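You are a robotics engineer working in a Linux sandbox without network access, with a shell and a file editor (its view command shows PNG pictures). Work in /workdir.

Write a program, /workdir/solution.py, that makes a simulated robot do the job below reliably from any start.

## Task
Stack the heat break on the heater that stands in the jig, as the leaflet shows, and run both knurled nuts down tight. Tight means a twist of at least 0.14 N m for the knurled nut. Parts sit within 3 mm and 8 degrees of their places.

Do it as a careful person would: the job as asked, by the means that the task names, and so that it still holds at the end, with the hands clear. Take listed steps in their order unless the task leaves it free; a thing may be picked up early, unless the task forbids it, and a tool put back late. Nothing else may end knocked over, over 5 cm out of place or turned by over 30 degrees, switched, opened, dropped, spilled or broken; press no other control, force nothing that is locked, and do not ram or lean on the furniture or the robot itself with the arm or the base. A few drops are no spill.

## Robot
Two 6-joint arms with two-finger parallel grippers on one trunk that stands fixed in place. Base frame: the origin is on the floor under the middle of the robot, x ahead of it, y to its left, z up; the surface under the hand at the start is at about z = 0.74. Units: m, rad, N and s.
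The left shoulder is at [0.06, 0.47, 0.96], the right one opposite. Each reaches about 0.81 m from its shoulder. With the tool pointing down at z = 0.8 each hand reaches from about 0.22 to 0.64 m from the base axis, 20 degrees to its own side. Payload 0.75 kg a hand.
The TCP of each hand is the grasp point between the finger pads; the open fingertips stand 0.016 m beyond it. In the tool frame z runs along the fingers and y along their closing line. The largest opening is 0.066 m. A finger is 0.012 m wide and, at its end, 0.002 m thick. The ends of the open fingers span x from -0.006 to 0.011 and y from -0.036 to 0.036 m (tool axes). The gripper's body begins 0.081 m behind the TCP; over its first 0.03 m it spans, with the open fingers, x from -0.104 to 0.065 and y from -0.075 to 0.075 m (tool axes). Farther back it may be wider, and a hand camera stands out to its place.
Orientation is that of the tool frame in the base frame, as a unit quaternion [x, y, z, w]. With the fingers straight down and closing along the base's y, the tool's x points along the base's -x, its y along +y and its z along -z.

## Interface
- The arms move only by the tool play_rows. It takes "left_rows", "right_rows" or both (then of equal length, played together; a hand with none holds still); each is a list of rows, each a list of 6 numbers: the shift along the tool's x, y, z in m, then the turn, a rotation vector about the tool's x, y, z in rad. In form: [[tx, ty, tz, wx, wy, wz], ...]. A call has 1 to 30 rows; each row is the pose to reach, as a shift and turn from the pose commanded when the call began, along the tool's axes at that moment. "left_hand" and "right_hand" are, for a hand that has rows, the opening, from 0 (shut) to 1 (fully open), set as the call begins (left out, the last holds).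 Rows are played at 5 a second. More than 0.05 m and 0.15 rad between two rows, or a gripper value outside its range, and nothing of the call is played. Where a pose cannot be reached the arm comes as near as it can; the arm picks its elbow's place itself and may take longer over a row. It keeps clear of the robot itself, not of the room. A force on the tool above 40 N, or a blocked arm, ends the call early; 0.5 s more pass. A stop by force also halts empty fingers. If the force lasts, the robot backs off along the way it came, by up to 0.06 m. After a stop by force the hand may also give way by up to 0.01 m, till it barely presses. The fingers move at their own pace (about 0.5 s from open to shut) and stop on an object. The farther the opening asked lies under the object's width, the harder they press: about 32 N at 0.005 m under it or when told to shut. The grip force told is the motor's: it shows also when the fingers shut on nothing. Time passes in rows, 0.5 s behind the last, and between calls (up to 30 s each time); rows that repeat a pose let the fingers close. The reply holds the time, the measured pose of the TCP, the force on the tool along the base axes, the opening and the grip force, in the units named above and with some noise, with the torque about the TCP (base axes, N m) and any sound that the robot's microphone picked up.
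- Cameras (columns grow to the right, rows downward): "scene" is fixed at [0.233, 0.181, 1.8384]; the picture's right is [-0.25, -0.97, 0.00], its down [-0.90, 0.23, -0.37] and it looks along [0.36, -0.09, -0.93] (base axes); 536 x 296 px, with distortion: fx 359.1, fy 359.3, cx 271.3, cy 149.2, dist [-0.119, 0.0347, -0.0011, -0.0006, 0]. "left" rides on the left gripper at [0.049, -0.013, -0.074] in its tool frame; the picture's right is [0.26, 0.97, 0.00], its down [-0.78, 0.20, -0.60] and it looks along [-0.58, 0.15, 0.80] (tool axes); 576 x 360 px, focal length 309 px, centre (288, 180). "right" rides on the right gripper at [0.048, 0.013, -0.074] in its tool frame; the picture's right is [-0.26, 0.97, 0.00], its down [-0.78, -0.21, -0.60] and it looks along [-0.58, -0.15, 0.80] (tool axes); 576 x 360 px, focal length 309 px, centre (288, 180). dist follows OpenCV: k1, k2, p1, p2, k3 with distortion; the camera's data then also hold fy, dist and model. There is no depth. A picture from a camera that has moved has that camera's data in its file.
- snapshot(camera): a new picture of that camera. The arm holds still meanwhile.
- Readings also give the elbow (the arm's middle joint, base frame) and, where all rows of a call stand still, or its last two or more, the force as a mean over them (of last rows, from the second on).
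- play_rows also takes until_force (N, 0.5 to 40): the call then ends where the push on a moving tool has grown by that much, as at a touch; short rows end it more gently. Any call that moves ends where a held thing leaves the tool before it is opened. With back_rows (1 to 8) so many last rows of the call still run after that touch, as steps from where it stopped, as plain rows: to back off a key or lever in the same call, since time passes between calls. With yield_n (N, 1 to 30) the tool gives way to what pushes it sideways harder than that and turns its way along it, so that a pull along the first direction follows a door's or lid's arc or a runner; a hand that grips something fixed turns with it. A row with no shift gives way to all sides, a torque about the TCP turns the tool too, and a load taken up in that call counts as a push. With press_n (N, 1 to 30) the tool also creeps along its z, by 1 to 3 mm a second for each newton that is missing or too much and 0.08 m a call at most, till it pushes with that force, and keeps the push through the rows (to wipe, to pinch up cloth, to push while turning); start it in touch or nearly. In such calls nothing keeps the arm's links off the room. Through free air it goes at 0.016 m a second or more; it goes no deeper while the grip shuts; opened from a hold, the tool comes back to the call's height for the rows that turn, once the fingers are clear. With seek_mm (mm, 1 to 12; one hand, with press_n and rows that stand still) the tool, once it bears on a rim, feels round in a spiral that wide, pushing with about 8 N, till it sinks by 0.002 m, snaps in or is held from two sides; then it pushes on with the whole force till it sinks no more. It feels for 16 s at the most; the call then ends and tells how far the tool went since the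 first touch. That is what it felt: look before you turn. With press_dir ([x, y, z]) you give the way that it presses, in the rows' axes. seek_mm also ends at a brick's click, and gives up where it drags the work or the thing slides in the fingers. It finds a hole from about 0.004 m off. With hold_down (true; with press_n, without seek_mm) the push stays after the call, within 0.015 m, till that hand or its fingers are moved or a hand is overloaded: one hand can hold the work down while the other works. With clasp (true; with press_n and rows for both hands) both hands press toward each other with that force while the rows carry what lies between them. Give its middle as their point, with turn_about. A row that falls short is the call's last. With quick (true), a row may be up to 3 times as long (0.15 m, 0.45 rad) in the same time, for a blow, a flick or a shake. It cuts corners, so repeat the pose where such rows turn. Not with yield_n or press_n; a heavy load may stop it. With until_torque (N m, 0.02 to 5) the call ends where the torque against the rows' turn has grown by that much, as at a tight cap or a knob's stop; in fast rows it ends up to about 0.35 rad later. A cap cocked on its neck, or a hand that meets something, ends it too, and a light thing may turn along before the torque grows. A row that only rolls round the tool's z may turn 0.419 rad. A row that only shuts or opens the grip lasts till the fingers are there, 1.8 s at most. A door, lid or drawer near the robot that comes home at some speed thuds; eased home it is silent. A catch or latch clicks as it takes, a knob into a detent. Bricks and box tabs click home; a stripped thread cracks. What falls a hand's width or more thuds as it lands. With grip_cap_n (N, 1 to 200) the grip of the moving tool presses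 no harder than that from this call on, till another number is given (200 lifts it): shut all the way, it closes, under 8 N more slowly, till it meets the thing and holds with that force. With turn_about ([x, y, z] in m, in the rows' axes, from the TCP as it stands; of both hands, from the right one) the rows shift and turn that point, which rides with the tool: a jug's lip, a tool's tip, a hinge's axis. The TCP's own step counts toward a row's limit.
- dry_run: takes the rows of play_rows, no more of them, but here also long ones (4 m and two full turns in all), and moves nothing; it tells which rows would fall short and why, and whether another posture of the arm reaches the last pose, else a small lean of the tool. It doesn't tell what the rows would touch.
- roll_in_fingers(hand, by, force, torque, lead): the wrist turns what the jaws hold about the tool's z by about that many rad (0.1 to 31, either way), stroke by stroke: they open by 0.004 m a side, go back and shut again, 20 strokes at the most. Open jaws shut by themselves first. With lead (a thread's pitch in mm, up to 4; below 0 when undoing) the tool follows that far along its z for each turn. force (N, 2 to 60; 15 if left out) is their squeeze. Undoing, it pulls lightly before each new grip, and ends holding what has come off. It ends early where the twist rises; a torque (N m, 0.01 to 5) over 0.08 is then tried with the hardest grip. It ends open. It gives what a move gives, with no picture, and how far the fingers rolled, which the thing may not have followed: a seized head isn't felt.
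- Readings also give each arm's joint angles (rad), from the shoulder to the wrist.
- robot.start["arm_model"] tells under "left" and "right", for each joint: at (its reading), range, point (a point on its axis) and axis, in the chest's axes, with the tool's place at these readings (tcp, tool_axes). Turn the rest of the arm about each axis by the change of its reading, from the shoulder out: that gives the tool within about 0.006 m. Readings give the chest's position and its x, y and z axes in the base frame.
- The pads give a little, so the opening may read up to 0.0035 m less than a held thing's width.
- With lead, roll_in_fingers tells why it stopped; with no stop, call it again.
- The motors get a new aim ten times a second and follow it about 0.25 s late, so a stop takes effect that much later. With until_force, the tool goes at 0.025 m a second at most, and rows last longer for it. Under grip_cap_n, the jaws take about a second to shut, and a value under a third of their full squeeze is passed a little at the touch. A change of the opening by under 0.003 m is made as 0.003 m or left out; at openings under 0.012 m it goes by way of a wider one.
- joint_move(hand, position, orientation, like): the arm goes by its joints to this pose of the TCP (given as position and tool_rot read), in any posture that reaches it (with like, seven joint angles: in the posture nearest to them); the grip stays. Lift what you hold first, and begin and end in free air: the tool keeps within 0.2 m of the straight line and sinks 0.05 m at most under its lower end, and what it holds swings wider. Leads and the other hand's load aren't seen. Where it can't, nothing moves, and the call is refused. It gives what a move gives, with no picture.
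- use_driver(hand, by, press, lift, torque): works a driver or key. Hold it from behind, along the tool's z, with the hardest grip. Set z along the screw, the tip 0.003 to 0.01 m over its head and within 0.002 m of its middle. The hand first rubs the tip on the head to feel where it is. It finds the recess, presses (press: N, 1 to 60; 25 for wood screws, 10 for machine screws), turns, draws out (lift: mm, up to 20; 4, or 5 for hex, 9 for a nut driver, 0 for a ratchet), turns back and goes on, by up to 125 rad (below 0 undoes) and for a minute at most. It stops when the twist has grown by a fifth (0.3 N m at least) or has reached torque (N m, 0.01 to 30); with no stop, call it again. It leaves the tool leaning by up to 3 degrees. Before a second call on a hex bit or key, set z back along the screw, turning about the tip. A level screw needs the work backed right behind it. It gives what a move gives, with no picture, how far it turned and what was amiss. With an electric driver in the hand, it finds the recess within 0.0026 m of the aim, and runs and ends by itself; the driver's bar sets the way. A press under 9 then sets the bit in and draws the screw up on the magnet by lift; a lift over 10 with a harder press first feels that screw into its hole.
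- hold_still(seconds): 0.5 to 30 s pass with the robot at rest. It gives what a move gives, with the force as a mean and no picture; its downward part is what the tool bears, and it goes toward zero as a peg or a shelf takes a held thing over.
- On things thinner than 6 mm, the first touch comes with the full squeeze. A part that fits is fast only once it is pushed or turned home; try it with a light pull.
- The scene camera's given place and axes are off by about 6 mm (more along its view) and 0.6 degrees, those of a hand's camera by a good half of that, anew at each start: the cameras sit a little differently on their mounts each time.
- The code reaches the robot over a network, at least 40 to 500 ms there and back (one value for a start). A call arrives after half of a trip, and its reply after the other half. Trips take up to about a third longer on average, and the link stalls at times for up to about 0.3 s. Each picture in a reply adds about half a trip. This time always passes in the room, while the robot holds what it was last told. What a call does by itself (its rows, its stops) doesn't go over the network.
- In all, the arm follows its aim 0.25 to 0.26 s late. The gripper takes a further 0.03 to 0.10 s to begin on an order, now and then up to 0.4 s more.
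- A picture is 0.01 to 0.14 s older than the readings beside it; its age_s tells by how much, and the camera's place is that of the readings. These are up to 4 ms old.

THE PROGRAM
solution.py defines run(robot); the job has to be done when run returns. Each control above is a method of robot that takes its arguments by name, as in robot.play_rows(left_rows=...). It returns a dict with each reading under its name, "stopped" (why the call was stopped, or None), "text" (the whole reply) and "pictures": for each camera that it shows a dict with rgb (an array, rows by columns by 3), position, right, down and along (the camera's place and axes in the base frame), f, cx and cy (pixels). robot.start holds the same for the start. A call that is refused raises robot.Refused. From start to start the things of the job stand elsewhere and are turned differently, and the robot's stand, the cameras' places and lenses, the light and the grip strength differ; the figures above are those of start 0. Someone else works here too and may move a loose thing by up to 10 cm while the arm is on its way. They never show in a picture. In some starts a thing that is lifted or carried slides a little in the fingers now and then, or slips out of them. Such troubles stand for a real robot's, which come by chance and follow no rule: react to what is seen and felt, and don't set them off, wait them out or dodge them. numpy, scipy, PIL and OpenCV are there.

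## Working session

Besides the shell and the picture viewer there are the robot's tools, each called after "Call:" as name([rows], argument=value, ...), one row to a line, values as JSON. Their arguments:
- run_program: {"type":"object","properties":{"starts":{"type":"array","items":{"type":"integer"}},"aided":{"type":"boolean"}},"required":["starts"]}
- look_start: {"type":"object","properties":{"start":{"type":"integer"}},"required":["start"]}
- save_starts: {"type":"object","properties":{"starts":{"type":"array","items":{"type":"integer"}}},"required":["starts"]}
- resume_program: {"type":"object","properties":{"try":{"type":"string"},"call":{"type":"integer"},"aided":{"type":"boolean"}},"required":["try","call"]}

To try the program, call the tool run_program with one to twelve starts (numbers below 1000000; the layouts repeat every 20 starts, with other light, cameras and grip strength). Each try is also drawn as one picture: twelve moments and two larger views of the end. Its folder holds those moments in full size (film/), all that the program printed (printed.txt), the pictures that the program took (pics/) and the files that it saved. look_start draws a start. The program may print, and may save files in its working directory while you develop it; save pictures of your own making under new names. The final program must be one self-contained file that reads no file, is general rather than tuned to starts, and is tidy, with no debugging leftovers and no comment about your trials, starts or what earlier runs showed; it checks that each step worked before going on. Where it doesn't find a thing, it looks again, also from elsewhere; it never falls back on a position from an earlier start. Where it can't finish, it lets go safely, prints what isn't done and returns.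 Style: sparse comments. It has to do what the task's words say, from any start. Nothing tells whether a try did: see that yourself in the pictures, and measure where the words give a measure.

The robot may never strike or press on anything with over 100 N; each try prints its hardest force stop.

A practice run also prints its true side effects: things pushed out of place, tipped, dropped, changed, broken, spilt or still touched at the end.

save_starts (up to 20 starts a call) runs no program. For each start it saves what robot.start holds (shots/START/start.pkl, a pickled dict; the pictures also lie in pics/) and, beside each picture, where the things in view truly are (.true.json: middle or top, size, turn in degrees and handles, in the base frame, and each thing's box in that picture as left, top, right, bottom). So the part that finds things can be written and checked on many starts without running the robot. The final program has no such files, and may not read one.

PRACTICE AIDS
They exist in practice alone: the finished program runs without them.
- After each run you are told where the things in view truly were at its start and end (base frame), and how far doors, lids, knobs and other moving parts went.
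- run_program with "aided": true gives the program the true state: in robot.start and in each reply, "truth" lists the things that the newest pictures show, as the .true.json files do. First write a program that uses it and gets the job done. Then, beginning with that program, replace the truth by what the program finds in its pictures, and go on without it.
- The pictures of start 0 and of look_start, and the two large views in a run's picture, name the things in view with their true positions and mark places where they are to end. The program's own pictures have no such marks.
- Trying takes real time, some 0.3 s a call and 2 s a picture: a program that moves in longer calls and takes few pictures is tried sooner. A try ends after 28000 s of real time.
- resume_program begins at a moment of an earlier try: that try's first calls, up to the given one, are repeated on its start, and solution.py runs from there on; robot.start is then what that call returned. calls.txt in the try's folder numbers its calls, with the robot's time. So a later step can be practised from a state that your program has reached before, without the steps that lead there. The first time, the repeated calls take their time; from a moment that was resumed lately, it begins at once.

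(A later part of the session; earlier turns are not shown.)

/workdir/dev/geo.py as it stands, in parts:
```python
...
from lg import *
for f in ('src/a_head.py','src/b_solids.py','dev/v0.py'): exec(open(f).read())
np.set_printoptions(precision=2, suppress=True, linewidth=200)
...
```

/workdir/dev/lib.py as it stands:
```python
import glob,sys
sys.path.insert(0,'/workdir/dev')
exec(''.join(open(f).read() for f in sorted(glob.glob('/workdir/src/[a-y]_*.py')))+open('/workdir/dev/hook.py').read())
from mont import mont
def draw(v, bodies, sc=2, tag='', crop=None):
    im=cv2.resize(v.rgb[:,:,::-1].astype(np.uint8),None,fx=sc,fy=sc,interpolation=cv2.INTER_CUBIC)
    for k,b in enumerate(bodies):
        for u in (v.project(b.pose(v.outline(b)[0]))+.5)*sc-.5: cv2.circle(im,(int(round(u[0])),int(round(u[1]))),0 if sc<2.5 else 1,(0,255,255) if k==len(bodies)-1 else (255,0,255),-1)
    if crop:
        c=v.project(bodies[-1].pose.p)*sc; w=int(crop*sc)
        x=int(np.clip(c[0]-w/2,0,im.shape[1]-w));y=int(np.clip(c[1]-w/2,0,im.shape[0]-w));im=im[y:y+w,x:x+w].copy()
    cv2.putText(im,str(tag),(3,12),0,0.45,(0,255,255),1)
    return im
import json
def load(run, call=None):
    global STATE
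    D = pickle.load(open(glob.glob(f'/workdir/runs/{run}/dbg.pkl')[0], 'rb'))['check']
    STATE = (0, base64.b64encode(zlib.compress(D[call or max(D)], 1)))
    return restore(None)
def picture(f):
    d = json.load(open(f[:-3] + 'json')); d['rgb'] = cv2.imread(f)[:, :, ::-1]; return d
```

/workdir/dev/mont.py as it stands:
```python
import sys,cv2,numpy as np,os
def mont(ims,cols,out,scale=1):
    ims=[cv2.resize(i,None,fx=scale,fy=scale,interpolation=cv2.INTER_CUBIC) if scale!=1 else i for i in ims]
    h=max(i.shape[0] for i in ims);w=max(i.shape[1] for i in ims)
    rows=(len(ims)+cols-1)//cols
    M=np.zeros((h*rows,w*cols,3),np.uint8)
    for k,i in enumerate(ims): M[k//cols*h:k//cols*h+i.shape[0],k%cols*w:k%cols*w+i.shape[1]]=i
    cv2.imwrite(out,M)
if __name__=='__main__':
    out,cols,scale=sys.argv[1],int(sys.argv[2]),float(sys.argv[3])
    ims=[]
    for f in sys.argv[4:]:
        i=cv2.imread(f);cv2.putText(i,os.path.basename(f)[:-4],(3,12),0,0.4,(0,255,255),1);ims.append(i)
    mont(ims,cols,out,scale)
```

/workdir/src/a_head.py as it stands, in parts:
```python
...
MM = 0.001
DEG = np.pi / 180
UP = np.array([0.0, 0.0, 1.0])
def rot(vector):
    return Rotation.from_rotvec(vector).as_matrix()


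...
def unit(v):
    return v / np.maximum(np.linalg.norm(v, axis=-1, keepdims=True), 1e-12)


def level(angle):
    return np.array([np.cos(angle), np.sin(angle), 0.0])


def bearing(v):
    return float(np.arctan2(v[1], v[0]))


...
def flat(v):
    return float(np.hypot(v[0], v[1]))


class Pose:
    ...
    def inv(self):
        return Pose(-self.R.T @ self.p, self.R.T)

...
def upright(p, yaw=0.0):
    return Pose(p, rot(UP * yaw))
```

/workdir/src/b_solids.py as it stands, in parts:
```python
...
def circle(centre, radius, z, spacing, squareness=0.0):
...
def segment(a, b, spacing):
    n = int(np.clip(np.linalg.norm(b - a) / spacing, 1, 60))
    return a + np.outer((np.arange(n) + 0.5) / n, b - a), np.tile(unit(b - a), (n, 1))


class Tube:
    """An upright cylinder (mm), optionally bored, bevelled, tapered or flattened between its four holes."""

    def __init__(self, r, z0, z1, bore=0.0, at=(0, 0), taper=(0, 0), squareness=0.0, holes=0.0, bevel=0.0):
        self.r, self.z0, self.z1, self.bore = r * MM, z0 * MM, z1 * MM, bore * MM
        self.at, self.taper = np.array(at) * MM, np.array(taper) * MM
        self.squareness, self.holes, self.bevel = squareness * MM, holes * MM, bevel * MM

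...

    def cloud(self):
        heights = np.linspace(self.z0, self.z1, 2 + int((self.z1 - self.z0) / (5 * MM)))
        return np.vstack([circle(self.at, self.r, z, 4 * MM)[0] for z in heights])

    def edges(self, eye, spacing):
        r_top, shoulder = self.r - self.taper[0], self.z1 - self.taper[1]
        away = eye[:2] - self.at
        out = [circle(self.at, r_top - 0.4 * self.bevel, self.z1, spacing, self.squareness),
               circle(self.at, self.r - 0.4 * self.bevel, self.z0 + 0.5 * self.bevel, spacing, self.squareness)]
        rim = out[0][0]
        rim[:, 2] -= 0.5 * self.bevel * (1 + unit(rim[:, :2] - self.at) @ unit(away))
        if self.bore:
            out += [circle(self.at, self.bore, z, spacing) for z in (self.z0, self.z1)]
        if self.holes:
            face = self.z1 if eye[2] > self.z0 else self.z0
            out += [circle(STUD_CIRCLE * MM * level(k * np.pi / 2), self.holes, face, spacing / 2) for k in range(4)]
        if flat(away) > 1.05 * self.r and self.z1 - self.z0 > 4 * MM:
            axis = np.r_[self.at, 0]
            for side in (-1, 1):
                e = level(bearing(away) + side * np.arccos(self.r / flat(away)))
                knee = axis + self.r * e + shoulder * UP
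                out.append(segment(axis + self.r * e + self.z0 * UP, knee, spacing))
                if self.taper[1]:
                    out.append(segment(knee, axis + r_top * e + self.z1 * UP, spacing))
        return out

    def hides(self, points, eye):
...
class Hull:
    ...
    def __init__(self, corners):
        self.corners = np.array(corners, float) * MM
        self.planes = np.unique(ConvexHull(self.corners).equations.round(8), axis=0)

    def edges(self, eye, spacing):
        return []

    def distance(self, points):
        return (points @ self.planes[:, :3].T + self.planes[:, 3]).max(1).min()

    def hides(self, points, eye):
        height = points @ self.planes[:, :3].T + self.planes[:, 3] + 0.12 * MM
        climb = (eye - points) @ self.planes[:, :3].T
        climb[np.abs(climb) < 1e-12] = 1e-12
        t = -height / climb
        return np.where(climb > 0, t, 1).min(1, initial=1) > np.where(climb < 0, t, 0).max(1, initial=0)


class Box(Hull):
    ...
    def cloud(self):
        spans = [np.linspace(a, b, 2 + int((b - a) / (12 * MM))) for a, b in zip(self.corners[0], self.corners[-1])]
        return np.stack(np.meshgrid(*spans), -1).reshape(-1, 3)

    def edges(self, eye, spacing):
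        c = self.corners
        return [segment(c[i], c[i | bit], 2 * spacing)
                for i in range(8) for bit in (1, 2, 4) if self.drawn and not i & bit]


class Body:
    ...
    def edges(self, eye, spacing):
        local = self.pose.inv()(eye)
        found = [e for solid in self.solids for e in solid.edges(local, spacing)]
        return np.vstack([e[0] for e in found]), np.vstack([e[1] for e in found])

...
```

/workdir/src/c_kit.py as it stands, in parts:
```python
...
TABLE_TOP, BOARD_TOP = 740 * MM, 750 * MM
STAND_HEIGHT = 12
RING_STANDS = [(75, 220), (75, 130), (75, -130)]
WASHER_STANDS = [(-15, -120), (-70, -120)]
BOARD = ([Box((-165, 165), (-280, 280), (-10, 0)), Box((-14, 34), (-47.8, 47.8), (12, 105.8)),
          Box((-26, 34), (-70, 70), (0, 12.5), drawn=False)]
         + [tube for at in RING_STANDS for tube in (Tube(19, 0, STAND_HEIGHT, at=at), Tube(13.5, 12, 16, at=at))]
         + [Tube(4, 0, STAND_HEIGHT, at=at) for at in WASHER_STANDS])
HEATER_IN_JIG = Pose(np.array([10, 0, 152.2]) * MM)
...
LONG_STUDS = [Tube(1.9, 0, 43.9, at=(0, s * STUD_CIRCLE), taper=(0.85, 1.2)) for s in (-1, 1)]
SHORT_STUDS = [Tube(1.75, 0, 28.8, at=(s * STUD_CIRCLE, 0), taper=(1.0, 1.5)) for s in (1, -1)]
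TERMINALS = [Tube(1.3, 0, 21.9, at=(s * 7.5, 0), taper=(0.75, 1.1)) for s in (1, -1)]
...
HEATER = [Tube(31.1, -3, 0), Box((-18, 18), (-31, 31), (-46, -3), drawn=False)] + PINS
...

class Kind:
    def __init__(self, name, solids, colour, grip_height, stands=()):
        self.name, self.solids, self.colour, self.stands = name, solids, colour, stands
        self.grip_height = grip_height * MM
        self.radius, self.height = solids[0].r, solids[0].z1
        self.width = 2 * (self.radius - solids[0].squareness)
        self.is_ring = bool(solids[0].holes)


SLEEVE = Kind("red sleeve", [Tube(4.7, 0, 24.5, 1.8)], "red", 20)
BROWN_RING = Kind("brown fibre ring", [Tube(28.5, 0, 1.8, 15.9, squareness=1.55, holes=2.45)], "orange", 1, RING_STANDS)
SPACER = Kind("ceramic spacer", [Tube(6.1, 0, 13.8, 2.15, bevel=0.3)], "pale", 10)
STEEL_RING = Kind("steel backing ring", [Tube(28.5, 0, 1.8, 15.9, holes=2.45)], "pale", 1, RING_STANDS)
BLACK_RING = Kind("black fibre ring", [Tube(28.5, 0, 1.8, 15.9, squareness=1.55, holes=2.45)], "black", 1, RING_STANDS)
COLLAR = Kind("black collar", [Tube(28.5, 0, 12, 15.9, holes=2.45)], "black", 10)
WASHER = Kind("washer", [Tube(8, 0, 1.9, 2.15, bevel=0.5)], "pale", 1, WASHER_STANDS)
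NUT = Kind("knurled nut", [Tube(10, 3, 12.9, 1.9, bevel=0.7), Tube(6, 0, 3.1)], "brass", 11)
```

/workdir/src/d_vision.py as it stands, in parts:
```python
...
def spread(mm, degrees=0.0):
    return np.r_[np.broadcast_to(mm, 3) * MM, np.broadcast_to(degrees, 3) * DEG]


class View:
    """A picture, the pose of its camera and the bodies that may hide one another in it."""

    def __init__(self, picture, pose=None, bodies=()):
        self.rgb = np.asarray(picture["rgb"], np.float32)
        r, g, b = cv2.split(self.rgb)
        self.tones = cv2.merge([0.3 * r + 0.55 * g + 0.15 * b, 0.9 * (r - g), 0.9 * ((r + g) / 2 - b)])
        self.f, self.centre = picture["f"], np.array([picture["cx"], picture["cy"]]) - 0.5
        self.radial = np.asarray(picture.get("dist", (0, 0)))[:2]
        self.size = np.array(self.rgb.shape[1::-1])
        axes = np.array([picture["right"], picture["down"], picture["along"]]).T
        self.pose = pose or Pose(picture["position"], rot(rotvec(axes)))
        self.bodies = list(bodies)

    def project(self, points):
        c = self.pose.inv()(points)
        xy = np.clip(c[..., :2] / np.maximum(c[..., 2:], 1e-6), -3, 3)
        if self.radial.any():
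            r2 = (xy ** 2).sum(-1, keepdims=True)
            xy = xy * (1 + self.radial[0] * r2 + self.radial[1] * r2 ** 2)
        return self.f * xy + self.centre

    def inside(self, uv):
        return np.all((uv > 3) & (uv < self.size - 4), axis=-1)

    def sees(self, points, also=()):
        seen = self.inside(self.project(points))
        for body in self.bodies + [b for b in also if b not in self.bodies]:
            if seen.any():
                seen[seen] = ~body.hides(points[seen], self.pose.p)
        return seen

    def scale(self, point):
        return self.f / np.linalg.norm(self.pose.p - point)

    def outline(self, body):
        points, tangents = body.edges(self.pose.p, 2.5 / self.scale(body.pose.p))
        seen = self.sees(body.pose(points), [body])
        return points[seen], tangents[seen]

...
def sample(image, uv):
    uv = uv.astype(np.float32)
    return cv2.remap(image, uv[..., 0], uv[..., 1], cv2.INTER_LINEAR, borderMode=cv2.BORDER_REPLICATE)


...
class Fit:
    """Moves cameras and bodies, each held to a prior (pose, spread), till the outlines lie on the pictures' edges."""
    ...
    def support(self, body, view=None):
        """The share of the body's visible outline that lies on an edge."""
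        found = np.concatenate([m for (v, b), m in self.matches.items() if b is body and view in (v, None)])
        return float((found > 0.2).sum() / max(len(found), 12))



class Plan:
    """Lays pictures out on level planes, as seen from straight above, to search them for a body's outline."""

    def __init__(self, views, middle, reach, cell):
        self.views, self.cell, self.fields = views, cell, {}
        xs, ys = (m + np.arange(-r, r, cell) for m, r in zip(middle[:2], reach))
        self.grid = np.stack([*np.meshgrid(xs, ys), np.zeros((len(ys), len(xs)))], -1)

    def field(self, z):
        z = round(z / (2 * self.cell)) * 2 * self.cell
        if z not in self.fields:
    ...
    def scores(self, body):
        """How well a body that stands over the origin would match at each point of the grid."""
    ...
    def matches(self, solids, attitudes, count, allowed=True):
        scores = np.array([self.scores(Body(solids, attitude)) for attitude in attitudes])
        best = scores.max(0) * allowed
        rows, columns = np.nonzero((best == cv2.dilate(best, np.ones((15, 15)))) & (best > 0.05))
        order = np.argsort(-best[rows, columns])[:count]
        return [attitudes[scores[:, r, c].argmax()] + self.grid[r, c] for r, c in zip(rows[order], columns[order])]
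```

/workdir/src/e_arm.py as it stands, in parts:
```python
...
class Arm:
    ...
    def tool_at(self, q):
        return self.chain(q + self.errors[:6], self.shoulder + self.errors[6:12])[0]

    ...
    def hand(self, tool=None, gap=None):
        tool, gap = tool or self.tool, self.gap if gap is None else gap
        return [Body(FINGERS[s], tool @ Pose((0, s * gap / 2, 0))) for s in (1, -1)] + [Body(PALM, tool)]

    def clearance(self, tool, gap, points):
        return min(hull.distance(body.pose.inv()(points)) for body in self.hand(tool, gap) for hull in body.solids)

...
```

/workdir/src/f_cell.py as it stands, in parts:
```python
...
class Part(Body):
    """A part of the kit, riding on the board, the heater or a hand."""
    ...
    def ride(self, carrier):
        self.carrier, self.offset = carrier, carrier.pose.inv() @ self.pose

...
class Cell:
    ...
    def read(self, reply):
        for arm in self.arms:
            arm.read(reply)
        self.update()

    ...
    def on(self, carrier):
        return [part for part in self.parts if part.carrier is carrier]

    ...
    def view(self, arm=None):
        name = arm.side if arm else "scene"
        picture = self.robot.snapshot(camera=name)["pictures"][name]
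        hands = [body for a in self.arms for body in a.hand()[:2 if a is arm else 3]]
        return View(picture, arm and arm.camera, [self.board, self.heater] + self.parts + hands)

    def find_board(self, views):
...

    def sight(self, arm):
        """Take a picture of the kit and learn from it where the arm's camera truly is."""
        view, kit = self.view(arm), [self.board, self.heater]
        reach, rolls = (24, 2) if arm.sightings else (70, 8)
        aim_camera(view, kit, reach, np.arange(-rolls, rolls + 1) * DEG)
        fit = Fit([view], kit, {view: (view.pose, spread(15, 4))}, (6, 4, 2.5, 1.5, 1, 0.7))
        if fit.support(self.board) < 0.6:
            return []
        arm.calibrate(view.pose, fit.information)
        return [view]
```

View /workdir/pics/m.png

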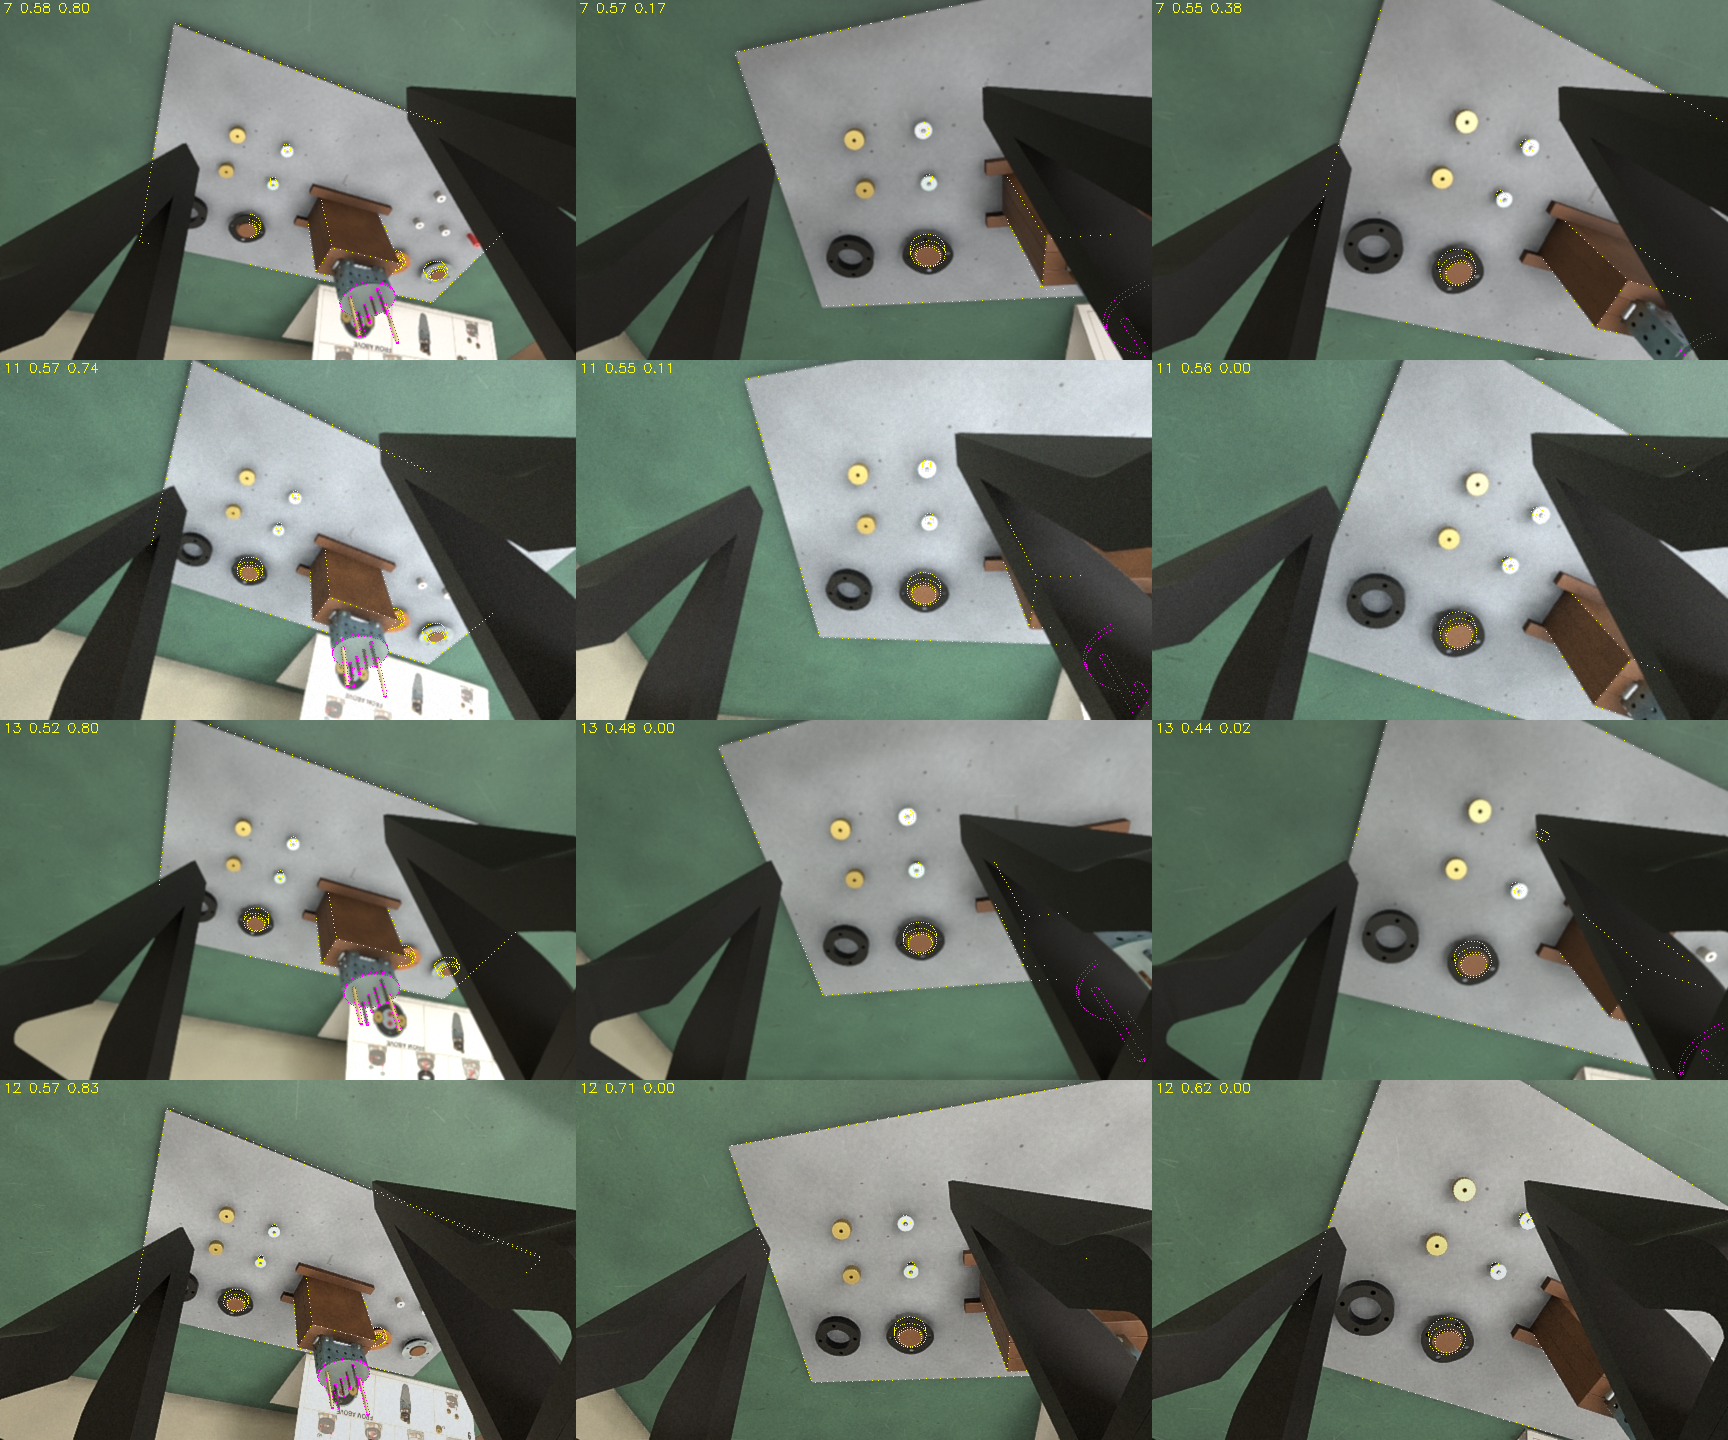

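```bash
cd /workdir && python3 - <<'EOF'
import re
def sub(f,a,b):
    s=open(f).read(); assert s.count(a)==1,(f,a,s.count(a)); open(f,'w').write(s.replace(a,b))
sub('src/d_vision.py','def __init__(self, picture, pose=None, bodies=()):','def __init__(self, picture, pose=None, bodies=(), fingers=()):')
sub('src/d_vision.py','''        self.bodies = list(bodies)
''','''        self.bodies = list(bodies)
        self.fingers = [Body(finger.solids, self.pose.inv() @ finger.pose) for finger in fingers]
''')
sub('src/d_vision.py','''        seen = self.inside(self.project(points))
''','''        seen = self.inside(self.project(points))
        for finger in self.fingers:
            seen &= ~finger.hides(self.pose.inv()(points), np.zeros(3))
''')
sub('src/f_cell.py','''        hands = [body for a in self.arms for body in a.hand()[:2 if a is arm else 3]]
        return View(picture, arm and arm.camera, [self.board, self.heater] + self.parts + hands)
''','''        bodies = [self.board, self.heater] + self.parts + [b for a in self.arms if a is not arm for b in a.hand()]
        return View(picture, arm.camera, bodies, arm.hand()[:2]) if arm else View(picture, None, bodies)
''')
sub('src/b_solids.py','squareness=0.0, holes=0.0, bevel=0.0):\n        self.r,','squareness=0.0, holes=0.0, bevel=0.0, drawn=True):\n        self.drawn = drawn\n        self.r,')
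sub('src/b_solids.py','''        found = [e for solid in self.solids for e in solid.edges(local, spacing)]''','''        found = [e for solid in self.solids if solid.drawn for e in solid.edges(local, spacing)]''')
sub('src/b_solids.py','''    def edges(self, eye, spacing):
        return []

''','')
sub('src/b_solids.py','''        return [segment(c[i], c[i | bit], 2 * spacing)
                for i in range(8) for bit in (1, 2, 4) if self.drawn and not i & bit]''','''        return [segment(c[i], c[i | bit], 2 * spacing) for i in range(8) for bit in (1, 2, 4) if not i & bit]''')
sub('src/c_kit.py','''         + [tube for at in RING_STANDS for tube in (Tube(19, 0, STAND_HEIGHT, at=at), Tube(13.5, 12, 16, at=at))]
         + [Tube(4, 0, STAND_HEIGHT, at=at) for at in WASHER_STANDS])''','''         + [Tube(19, 0, STAND_HEIGHT, at=at, drawn=False) for at in RING_STANDS]
         + [Tube(13.5, STAND_HEIGHT, 16, at=at) for at in RING_STANDS]
         + [Tube(4, 0, STAND_HEIGHT, at=at, drawn=False) for at in WASHER_STANDS])''')
EOF
cat >> dev/lib.py <<'EOF'
STARTS18=(0,2,3,5,7,8,10,11,12,13,14,15)
LAY=[(SLEEVE,-70,225,0),(SLEEVE,-15,225,0),(BROWN_RING,75,130,12),(SPACER,-70,170,0),(SPACER,-70,120,0),(SPACER,-15,170,0),(SPACER,-15,120,0),(STEEL_RING,75,220,12),(BLACK_RING,75,-130,12),(COLLAR,75,-220,0),(WASHER,-70,-120,12),(WASHER,-15,-120,12),(NUT,-70,-185,0),(NUT,-15,-185,0)]
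def load18(s):
    c,V,S=load(f'018_start{s}'); c.board.solids=BOARD; c.heater.solids=HEATER
    for side,q,v in V:
        a=c.arms[side=='right']; T=a.tool_at(q); cam=T@a.lens
        v.fingers=[Body(f.solids,cam.inv()@f.pose) for f in a.hand(T,.066)[:2]]; v.bodies=[c.board,c.heater]; v.side=side; v.q=q; v.fitted=v.pose; v.pose=cam
    S.fingers=[]; S.bodies=[c.board,c.heater]
    return c,[v for _,_,v in V],S
EOF
cat > dev/t2.py <<'EOF'
exec(open('/workdir/dev/lib.py').read())
def tint(v,pts,body):
    seen=v.sees(pts,[body])
    if seen.sum()<5: return None
    return np.median(sample(v.rgb,v.project(pts[seen])[None])[0],0)
R={}
for s in STARTS18:
    c,V,S=load18(s); row=[]
    grid=c.board.pose(np.array([(x,y,0.3) for x in range(-150,151,20) for y in range(-260,261,20)])*MM)
    for k,x,y,z in LAY:
        b=Body(k.solids,c.board.pose@Pose(np.array([x,y,z])*MM)); p0=b.pose
        vs=[v for v in V if v.scale(p0.p)>650 and v.sees(b.pose([[0,0,k.height]]))[0]]
        f=Fit(vs,[b],{b:(p0,spread((3,3,3),(0,0,5*k.is_ring)))})
        t=k.solids[0]; pts=b.pose(circle((0,0),(t.r+t.bore)/2,t.z1,MM)[0])
        cols=[tint(v,pts,b)/tint(v,grid,b) for v in vs if tint(v,pts,b) is not None]
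        col=np.median(cols,0)
        R.setdefault(k.name,[]).append(np.r_[len(vs),f.support(b),(b.pose-p0)[:3]/MM,col.mean(),(col[0]-col[1])/(col[0]+col[1]),(col[1]-col[2])/(col[1]+col[2])])
for k,r in R.items():
    r=np.array(r); print(k); print('  min',r.min(0)); print('  med',np.median(r,0)); print('  max',r.max(0))
EOF
time python3 dev/t2.py
```

```text
numpy/_core/fromnumeric.py:3860: RuntimeWarning: Mean of empty slice.
  return _methods._mean(a, axis=axis, dtype=dtype,
numpy/_core/_methods.py:144: RuntimeWarning: invalid value encountered in scalar divide
  ret = ret.dtype.type(ret / rcount)
Traceback (most recent call last):
  File "/workdir/dev/t2.py", line 17, in <module>
    R.setdefault(k.name,[]).append(np.r_[len(vs),f.support(b),(b.pose-p0)[:3]/MM,col.mean(),(col[0]-col[1])/(col[0]+col[1]),(col[1]-col[2])/(col[1]+col[2])])
                                                 ~~~~~~~~~^^^
  File "<string>", line 411, in support
ValueError: need at least one array to concatenate

real	0m1.028s
user	0m1.148s
sys	0m0.072s
```

```bash
cd /workdir && sed -i 's/v.scale(p0.p)>650/v.scale(p0.p)>500/' dev/t2.py && python3 - <<'EOF'
s=open('/workdir/src/d_vision.py').read()
s=s.replace('''        found = np.concatenate([m for (v, b), m in self.matches.items() if b is body and view in (v, None)])
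''','''        found = np.concatenate([[]] + [m for (v, b), m in self.matches.items() if b is body and view in (v, None)])
''')
open('/workdir/src/d_vision.py','w').write(s)
s=open('/workdir/dev/t2.py').read()
s=s.replace("        col=np.median(cols,0)","        if not cols: print('unseen',s,k.name); continue\n        col=np.median(cols,0)")
open('/workdir/dev/t2.py','w').write(s)
EOF
time python3 dev/t2.py
```

```text
unseen 0 brown fibre ring
unseen 0 steel backing ring
unseen 0 black fibre ring
unseen 2 brown fibre ring
unseen 2 steel backing ring
unseen 2 black fibre ring
unseen 3 brown fibre ring
unseen 3 steel backing ring
unseen 3 black fibre ring
unseen 5 brown fibre ring
unseen 5 steel backing ring
unseen 5 black fibre ring
unseen 7 brown fibre ring
unseen 7 steel backing ring
unseen 7 black fibre ring
unseen 8 brown fibre ring
unseen 8 steel backing ring
unseen 8 black fibre ring
unseen 10 brown fibre ring
unseen 10 steel backing ring
unseen 10 black fibre ring
unseen 11 brown fibre ring
unseen 11 steel backing ring
unseen 11 black fibre ring
unseen 12 brown fibre ring
unseen 12 steel backing ring
unseen 12 black fibre ring
unseen 13 brown fibre ring
unseen 13 steel backing ring
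unseen 13 black fibre ring
unseen 14 brown fibre ring
unseen 14 steel backing ring
unseen 14 black fibre ring
unseen 15 brown fibre ring
unseen 15 steel backing ring
unseen 15 black fibre ring
red sleeve
  min [ 5.    0.96 -0.14  0.1   0.13  0.99  0.24  0.  ]
  med [7.   0.98 0.06 0.27 0.33 1.07 0.31 0.01]
  max [8.   1.   0.23 0.38 0.78 1.13 0.36 0.02]
ceramic spacer
  min [ 5.    0.85 -0.23 -0.03 -0.22  1.42 -0.01 -0.02]
  med [8.   0.91 0.02 0.2  0.1  1.62 0.01 0.01]
  max [10.    0.95  0.3   0.33  0.49  1.81  0.03  0.03]
black collar
  min [ 5.    0.87 -0.22 -0.63 -0.17  0.26  0.    0.05]
  med [ 8.    0.91  0.12 -0.48  0.3   0.28  0.02  0.06]
  max [10.    0.93  0.35 -0.3   0.66  0.28  0.03  0.07]
washer
  min [ 5.    0.88 -0.4  -0.35  0.04  1.31 -0.04 -0.02]
  med [ 8.    0.97 -0.08 -0.19  0.28  1.44 -0.02  0.01]
  max [11.    1.    0.09  0.2   0.81  1.71  0.01  0.03]
knurled nut
  min [ 3.    0.89 -0.28 -0.52 -0.15  0.86  0.07  0.28]
  med [ 7.    0.95 -0.08 -0.29  0.06  1.    0.08  0.3 ]
  max [ 9.    0.99  0.09 -0.06  0.44  1.11  0.09  0.33]
real	0m23.574s
user	0m23.548s
sys	0m0.196s
```

```bash
cd /workdir && python3 - <<'EOF'
def sub(f,a,b):
    s=open(f).read(); assert s.count(a)==1,(f,a,s.count(a)); open(f,'w').write(s.replace(a,b))
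open('dev/ed.py','w').write('''def sub(f,a,b):
    f='/workdir/'+f; s=open(f).read(); assert s.count(a)==1,(f,a,s.count(a)); open(f,'w').write(s.replace(a,b))
''')
sub('src/b_solids.py','''    def edges(self, eye, spacing):
        r_top,''','''    def distance(self, points):
        radial = np.linalg.norm(points[:, :2] - self.at, axis=1) - self.r
        return np.max([radial, self.z0 - points[:, 2], points[:, 2] - self.z1], axis=0).min()

    def edges(self, eye, spacing):
        r_top,''')
sub('src/b_solids.py','''    def distance(self, points):
        return (points @''','''    def cloud(self):
        return self.corners

    def distance(self, points):
        return (points @''')
sub('src/b_solids.py','''    def edges(self, eye, spacing):
        local = self.pose.inv()(eye)''','''    def distance(self, points):
        points = self.pose.inv()(points)
        return min(solid.distance(points) for solid in self.solids)

    def edges(self, eye, spacing):
        local = self.pose.inv()(eye)''')
sub('src/e_arm.py','''        return min(hull.distance(body.pose.inv()(points)) for body in self.hand(tool, gap) for hull in body.solids)''','''        return min(body.distance(points) for body in self.hand(tool, gap))''')
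sub('src/d_vision.py','''    def outline(self, body):''','''    def colours(self, points, also=()):
        return sample(self.rgb, self.project(points)[None])[0][self.sees(points, also)]

    def outline(self, body):''')
sub('src/d_vision.py','''

class Plan:''','''
class Plan:''')
s=open('src/c_kit.py').read()
s=s[:s.index('class Kind:')]+'''# Lightness against the board, redness and yellowness.
COLOURS = {"red": (1.05, 0.31, 0.01), "orange": (1.0, 0.2, 0.27), "brass": (1.0, 0.08, 0.3), "pale": (1.5, 0, 0),
           "black": (0.28, 0.02, 0.06), "wood": (0.55, 0.2, 0.18), "mat": (0.55, -0.18, 0.12), "board": (0.8, 0, 0)}


class Kind:
    def __init__(self, name, solids, colour, grip_height, stands=()):
        self.name, self.solids, self.colour, self.stands = name, solids, colour, stands
        self.grip_height = grip_height * MM
        self.radius, self.height = solids[0].r, solids[0].z1
        self.width = 2 * (self.radius - solids[0].squareness)
        self.is_ring = bool(solids[0].holes)
        self.reversible = len(solids) == 1
        self.flip = Pose(UP * self.height, rot([np.pi, 0, 0]))

    def ways_to_rest(self):
        """The poses in which such a part may rest on a level top: on its foot, on its head or on its side."""
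        yield [upright(np.zeros(3), yaw * DEG) for yaw in range(0, 90 if self.is_ring else 1, 5)]
        if not self.reversible:
            yield [self.flip]
        if self.height > self.radius:
            lying = Pose((-self.height / 2, 0, 0), rot([0, np.pi / 2, 0]))
            for half in range(1 if self.reversible else 2):
                yield [upright(UP * self.radius, yaw * DEG + half * np.pi) @ lying for yaw in range(0, 180, 10)]

    def upper_face(self, pose):
        tube, up = self.solids[0], pose.R[2]
        if abs(up[2]) > 0.7:
            radius = (tube.r + tube.bore) / 2 if self.reversible else 0.75 * tube.r
            return pose(circle((0, 0), radius, tube.z1 if up[2] > 0 else tube.z0, MM)[0])
        return pose(tube.r * level(bearing(up)) + np.outer(np.linspace(tube.z0 + MM, tube.z1 - MM, 20), UP))


'''+s[s.index('SLEEVE = '):].rstrip()+'''


class Seat:
    """Where a part comes to rest on the heater's plate, and how high the pin is that it goes over."""

    def __init__(self, kind, pin, height):
        self.kind, self.z = kind, height * MM
        self.at, self.top = (pin.at, pin.z1) if pin else (np.zeros(2), LONG_STUDS[0].z1)

    def pose(self, z, yaw=0.0):
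        return upright(np.r_[self.at, z], yaw)


LEAFLET = ([Seat(SLEEVE, pin, 0) for pin in TERMINALS] + [Seat(BROWN_RING, None, 0)]
           + [Seat(SPACER, pin, 2) for pin in (LONG_STUDS[0], *SHORT_STUDS, LONG_STUDS[1])]
           + [Seat(STEEL_RING, None, 16), Seat(BLACK_RING, None, 18), Seat(COLLAR, None, 20)]
           + [Seat(kind, pin, height) for kind, height in ((WASHER, 32), (NUT, 38.3)) for pin in LONG_STUDS[::-1]])
NUT_DOWN = 34 * MM


'''
open('src/c_kit.py','w').write(s)
sub('src/f_cell.py','''    def sight(self, arm):''','''    def colour(self, kind, pose, views):
        face = kind.upper_face(pose)
        found = [view.colours(face, [Body(kind.solids, pose)]) / self.greys[view.camera]
                 for view in views if unit(view.pose.p - pose.p)[2] > 0.2]
        if sum(map(len, found)) < 5:
            return None
        r, g, b = np.median(np.vstack(found), axis=0) + 0.01
        tint = np.array([(r + g + b) / 3, (r - g) / (r + g), (g - b) / (g + b)])
        return min(COLOURS, key=lambda name: np.linalg.norm((tint - COLOURS[name]) * [0.3, 1, 1]))

    def candidates(self, kind, plan):
        on_board = np.all(np.abs(self.board.pose.inv()(plan.grid)[..., :2]) < BOARD[0].corners[-1, :2], axis=-1)
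        on_stand = np.zeros_like(on_board)
        for at in kind.stands:
            on_stand |= np.linalg.norm((plan.grid - self.board.pose(np.r_[at, 0] * MM))[..., :2], axis=-1) < 5 * MM
        for floor, allowed in ((BOARD_TOP + STAND_HEIGHT * MM, on_stand), (BOARD_TOP, on_board & ~on_stand),
                               (TABLE_TOP, ~on_board)):
            for poses in kind.ways_to_rest() if allowed.any() else ():
                yield from plan.matches(kind.solids, [pose + UP * floor for pose in poses], 8, allowed)

    def take_stock(self, wanted, views):
        """Find the loose parts anew: the best matches that do not overlap, as many of each kind as are wanted."""
        plan, found = Plan(views, self.board.pose.p - (0.04, 0, 0), (0.29, 0.44), MM), []
        for kind in set(wanted):
            for pose in self.candidates(kind, plan):
                near = sorted(views, key=lambda v: -v.scale(pose.p) * v.sees(kind.upper_face(pose)).mean())[:4]
                if self.colour(kind, pose, near) == kind.colour:
                    part = Part(kind, pose, self.board)
                    fit = Fit(near, [part], {part: (pose, spread((2, 2, 0.15), (0.2, 0.2, 8)))})
                    found.append((fit.support(part), part))
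        self.found = found
        self.parts, wanted = [part for part in self.parts if part.carrier is not self.board], list(wanted)
        for support, part in sorted(found, key=lambda match: -match[0]):
            free = all(flat(part.middle - other.middle) > 0.8 * (part.kind.radius + other.kind.radius)
                       for other in self.on(self.board))
            if support > 0.68 and free and part.kind in wanted:
                wanted.remove(part.kind)
                part.ride(self.board)
                self.parts.append(part)

    def sight(self, arm):''')
EOF
cat > dev/t2.py <<'EOF'
exec(open('/workdir/dev/lib.py').read())
for s in eval(sys.argv[1]):
    c,V,S=load18(s)
    grid=c.board.pose(np.array([(x,y,0.3) for x in range(-150,151,20) for y in range(-260,261,20)])*MM)
    for v in V: v.camera=v.side
    c.greys={n:np.median(np.vstack([v.colours(grid) for v in V if v.side==n]),0) for n in ('left','right')}
    t=time.time(); c.take_stock([x.kind for x in LEAFLET],V)
    ok=[any(p.kind is k and np.linalg.norm(p.offset.p/MM-(x,y,z))<1.2 for p in c.parts) for k,x,y,z in LAY]
    print(s,'%.1fs'%(time.time()-t),len(c.found),sum(ok),[LAY[i][0].name for i in range(14) if not ok[i]],'min',min(f for f,p in c.found if p in c.parts).__round__(2),'rivals',[(round(f,2),p.kind.name,round(p.pose.lean/DEG),(c.board.pose.inv()(p.middle)/MM).round().tolist()) for f,p in sorted(c.found,key=lambda x:-x[0]) if p not in c.parts][:3])
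    for k,x,y,z in LAY:
      if k in (BROWN_RING,STEEL_RING,BLACK_RING):
        P=c.board.pose@Pose(np.array([x,y,z])*MM); r,g,b=np.median(np.vstack([v.colours(k.upper_face(P))/c.greys[v.side] for v in V]),0); print('   ',k.name,np.array([(r+g+b)/3,(r-g)/(r+g),(g-b)/(g+b)]),end='')
    print()
EOF
time python3 dev/t2.py "(0,7,11,12)"
```

```text
0 42.9s 46 11 ['ceramic spacer', 'ceramic spacer', 'steel backing ring'] min 0.9 rivals [(0.75, 'black collar', 0, [76.0, -130.0, 6.0]), (0.68, 'knurled nut', 90, [-14.0, -185.0, 10.0]), (0.67, 'washer', 0, [194.0, 401.0, -9.0])]
    brown fibre ring [0.8  0.23 0.29]    steel backing ring [ 1.08 -0.02  0.  ]    black fibre ring [0.29 0.02 0.06]
7 40.3s 39 11 ['ceramic spacer', 'steel backing ring', 'knurled nut'] min 0.85 rivals [(0.86, 'washer', 0, [-154.0, 156.0, 1.0]), (0.65, 'black collar', 0, [75.0, -131.0, 6.0]), (0.56, 'ceramic spacer', 90, [-156.0, 158.0, 6.0])]
    brown fibre ring [0.8  0.22 0.29]    steel backing ring [ 1.02 -0.02  0.  ]    black fibre ring [0.28 0.02 0.05]
11 43.5s 41 12 ['steel backing ring', 'knurled nut'] min 0.86 rivals [(0.68, 'black collar', 0, [76.0, -131.0, 6.0]), (0.58, 'ceramic spacer', 0, [-14.0, -121.0, 7.0]), (0.55, 'ceramic spacer', 90, [171.0, 145.0, -4.0])]
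    brown fibre ring [0.79 0.22 0.27]    steel backing ring [ 1.07 -0.02  0.01]    black fibre ring [0.26 0.01 0.05]
12 41.0s 46 11 ['ceramic spacer', 'steel backing ring', 'knurled nut'] min 0.69 rivals [(0.69, 'black collar', 0, [75.0, -130.0, 6.0]), (0.63, 'ceramic spacer', 0, [76.0, 197.0, 7.0]), (0.61, 'ceramic spacer', 90, [186.0, 285.0, -4.0])]
    brown fibre ring [0.78 0.22 0.29]    steel backing ring [ 1.05 -0.02  0.01]    black fibre ring [0.28 0.02 0.06]
real	2m49.762s
user	2m45.640s
sys	0m6.547s
```

```bash
cd /workdir && cat >> dev/lib.py <<'EOF'
def stock18(s):
    c,V,S=load18(s)
    grid=c.board.pose(np.array([(x,y,0.3) for x in range(-150,151,20) for y in range(-260,261,20)])*MM)
    for v in V: v.camera=v.side
    c.greys={n:np.median(np.vstack([v.colours(grid) for v in V if v.side==n]),0) for n in ('left','right')}
    return c,V
EOF
cat > dev/t3.py <<'EOF'
exec(open('/workdir/dev/lib.py').read())
import cProfile,pstats
c,V=stock18(7)
pr=cProfile.Profile(); pr.enable(); c.take_stock([x.kind for x in LEAFLET],V); pr.disable()
pstats.Stats(pr).sort_stats('cumtime').print_stats(14)
for f,p in sorted(c.found,key=lambda x:-x[0])[:22]: print(round(f,2),p.kind.name,round(p.pose.lean/DEG),(c.board.pose.inv()(p.pose.p)/MM).round(1),p in c.parts)
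plan=Plan(V, c.board.pose.p - (0.04, 0, 0), (0.29, 0.44), MM)
ims=[np.clip(plan.scores(Body(k.solids,Pose(UP*BOARD_TOP)))*500+40,0,255).astype(np.uint8)[...,None].repeat(3,2) for k in (SPACER,NUT,WASHER)]
mont(ims,3,'/workdir/pics/m.png')
EOF
python3 dev/t3.py | cut -c1-150 | grep -v '^$'
```

```text
         3104827 function calls in 42.662 seconds
   Ordered by: cumulative time
   List reduced from 247 to 14 due to restriction <14>
   ncalls  tottime  percall  cumtime  percall filename:lineno(function)
        1    0.004    0.004   42.662   42.662 <string>:815(take_stock)
      227    0.145    0.001   35.697    0.157 <string>:805(candidates)
       30    0.054    0.002   35.180    1.173 <string>:507(matches)
      353    0.054    0.000   34.641    0.098 <string>:493(scores)
      572    0.256    0.000   19.278    0.034 {built-in method builtins.sum}
     1059    0.012    0.000   19.021    0.018 <string>:505(<genexpr>)
      706   19.009    0.027   19.009    0.027 {filter2D}
      353    1.173    0.003   14.432    0.041 <string>:479(field)
     4236    0.183    0.000    8.340    0.002 <string>:336(sees)
    16336    0.180    0.000    7.668    0.000 <string>:209(hides)
   266779    6.358    0.000    6.358    0.000 {method 'reduce' of 'numpy.ufunc' objects}
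      108    1.022    0.009    5.581    0.052 <string>:380(grain)
   147717    0.083    0.000    4.336    0.000 {method 'sum' of 'numpy.ndarray' objects}
1.0 red sleeve 0 [-14.9 225.2   0.2] True
0.99 washer 0 [ -15.  -119.9   12.2] True
0.99 washer 0 [ -70.1 -119.8   12.2] True
0.97 red sleeve 0 [-70.  225.3   0.3] True
0.97 brown fibre ring 0 [ 75.2 130.1  12.6] True
0.95 knurled nut 0 [ -70.  -185.     0.1] True
0.92 ceramic spacer 0 [-70.  170.3   0.2] True
0.89 black collar 0 [  75.1 -220.6    0.4] True
0.88 ceramic spacer 0 [-70.1 120.3   0.1] True
0.87 ceramic spacer 0 [-15.  120.2   0.1] True
0.86 washer 0 [-153.7  155.9   -0. ] False
0.85 black fibre ring 0 [  74.5 -130.3   12.2] True
0.65 black collar 0 [  75.4 -130.5    0.3] False
0.56 ceramic spacer 90 [-155.9  150.7    6.1] False
0.56 ceramic spacer 90 [ -62.9 -123.4    6.2] False
0.56 ceramic spacer 90 [-155.1  243.5    6.1] False
0.56 ceramic spacer 90 [-155.7  223.1    6. ] False
0.53 brown fibre ring 0 [ 82.5 131.9   0.1] False
0.52 knurled nut 180 [ -10.8 -187.5   12.8] False
0.5 ceramic spacer 0 [187.1 200.  -10. ] False
0.49 ceramic spacer 0 [ -14. -121.    0.] False
0.49 black fibre ring 0 [ 74.9 131.7   0. ] False
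```

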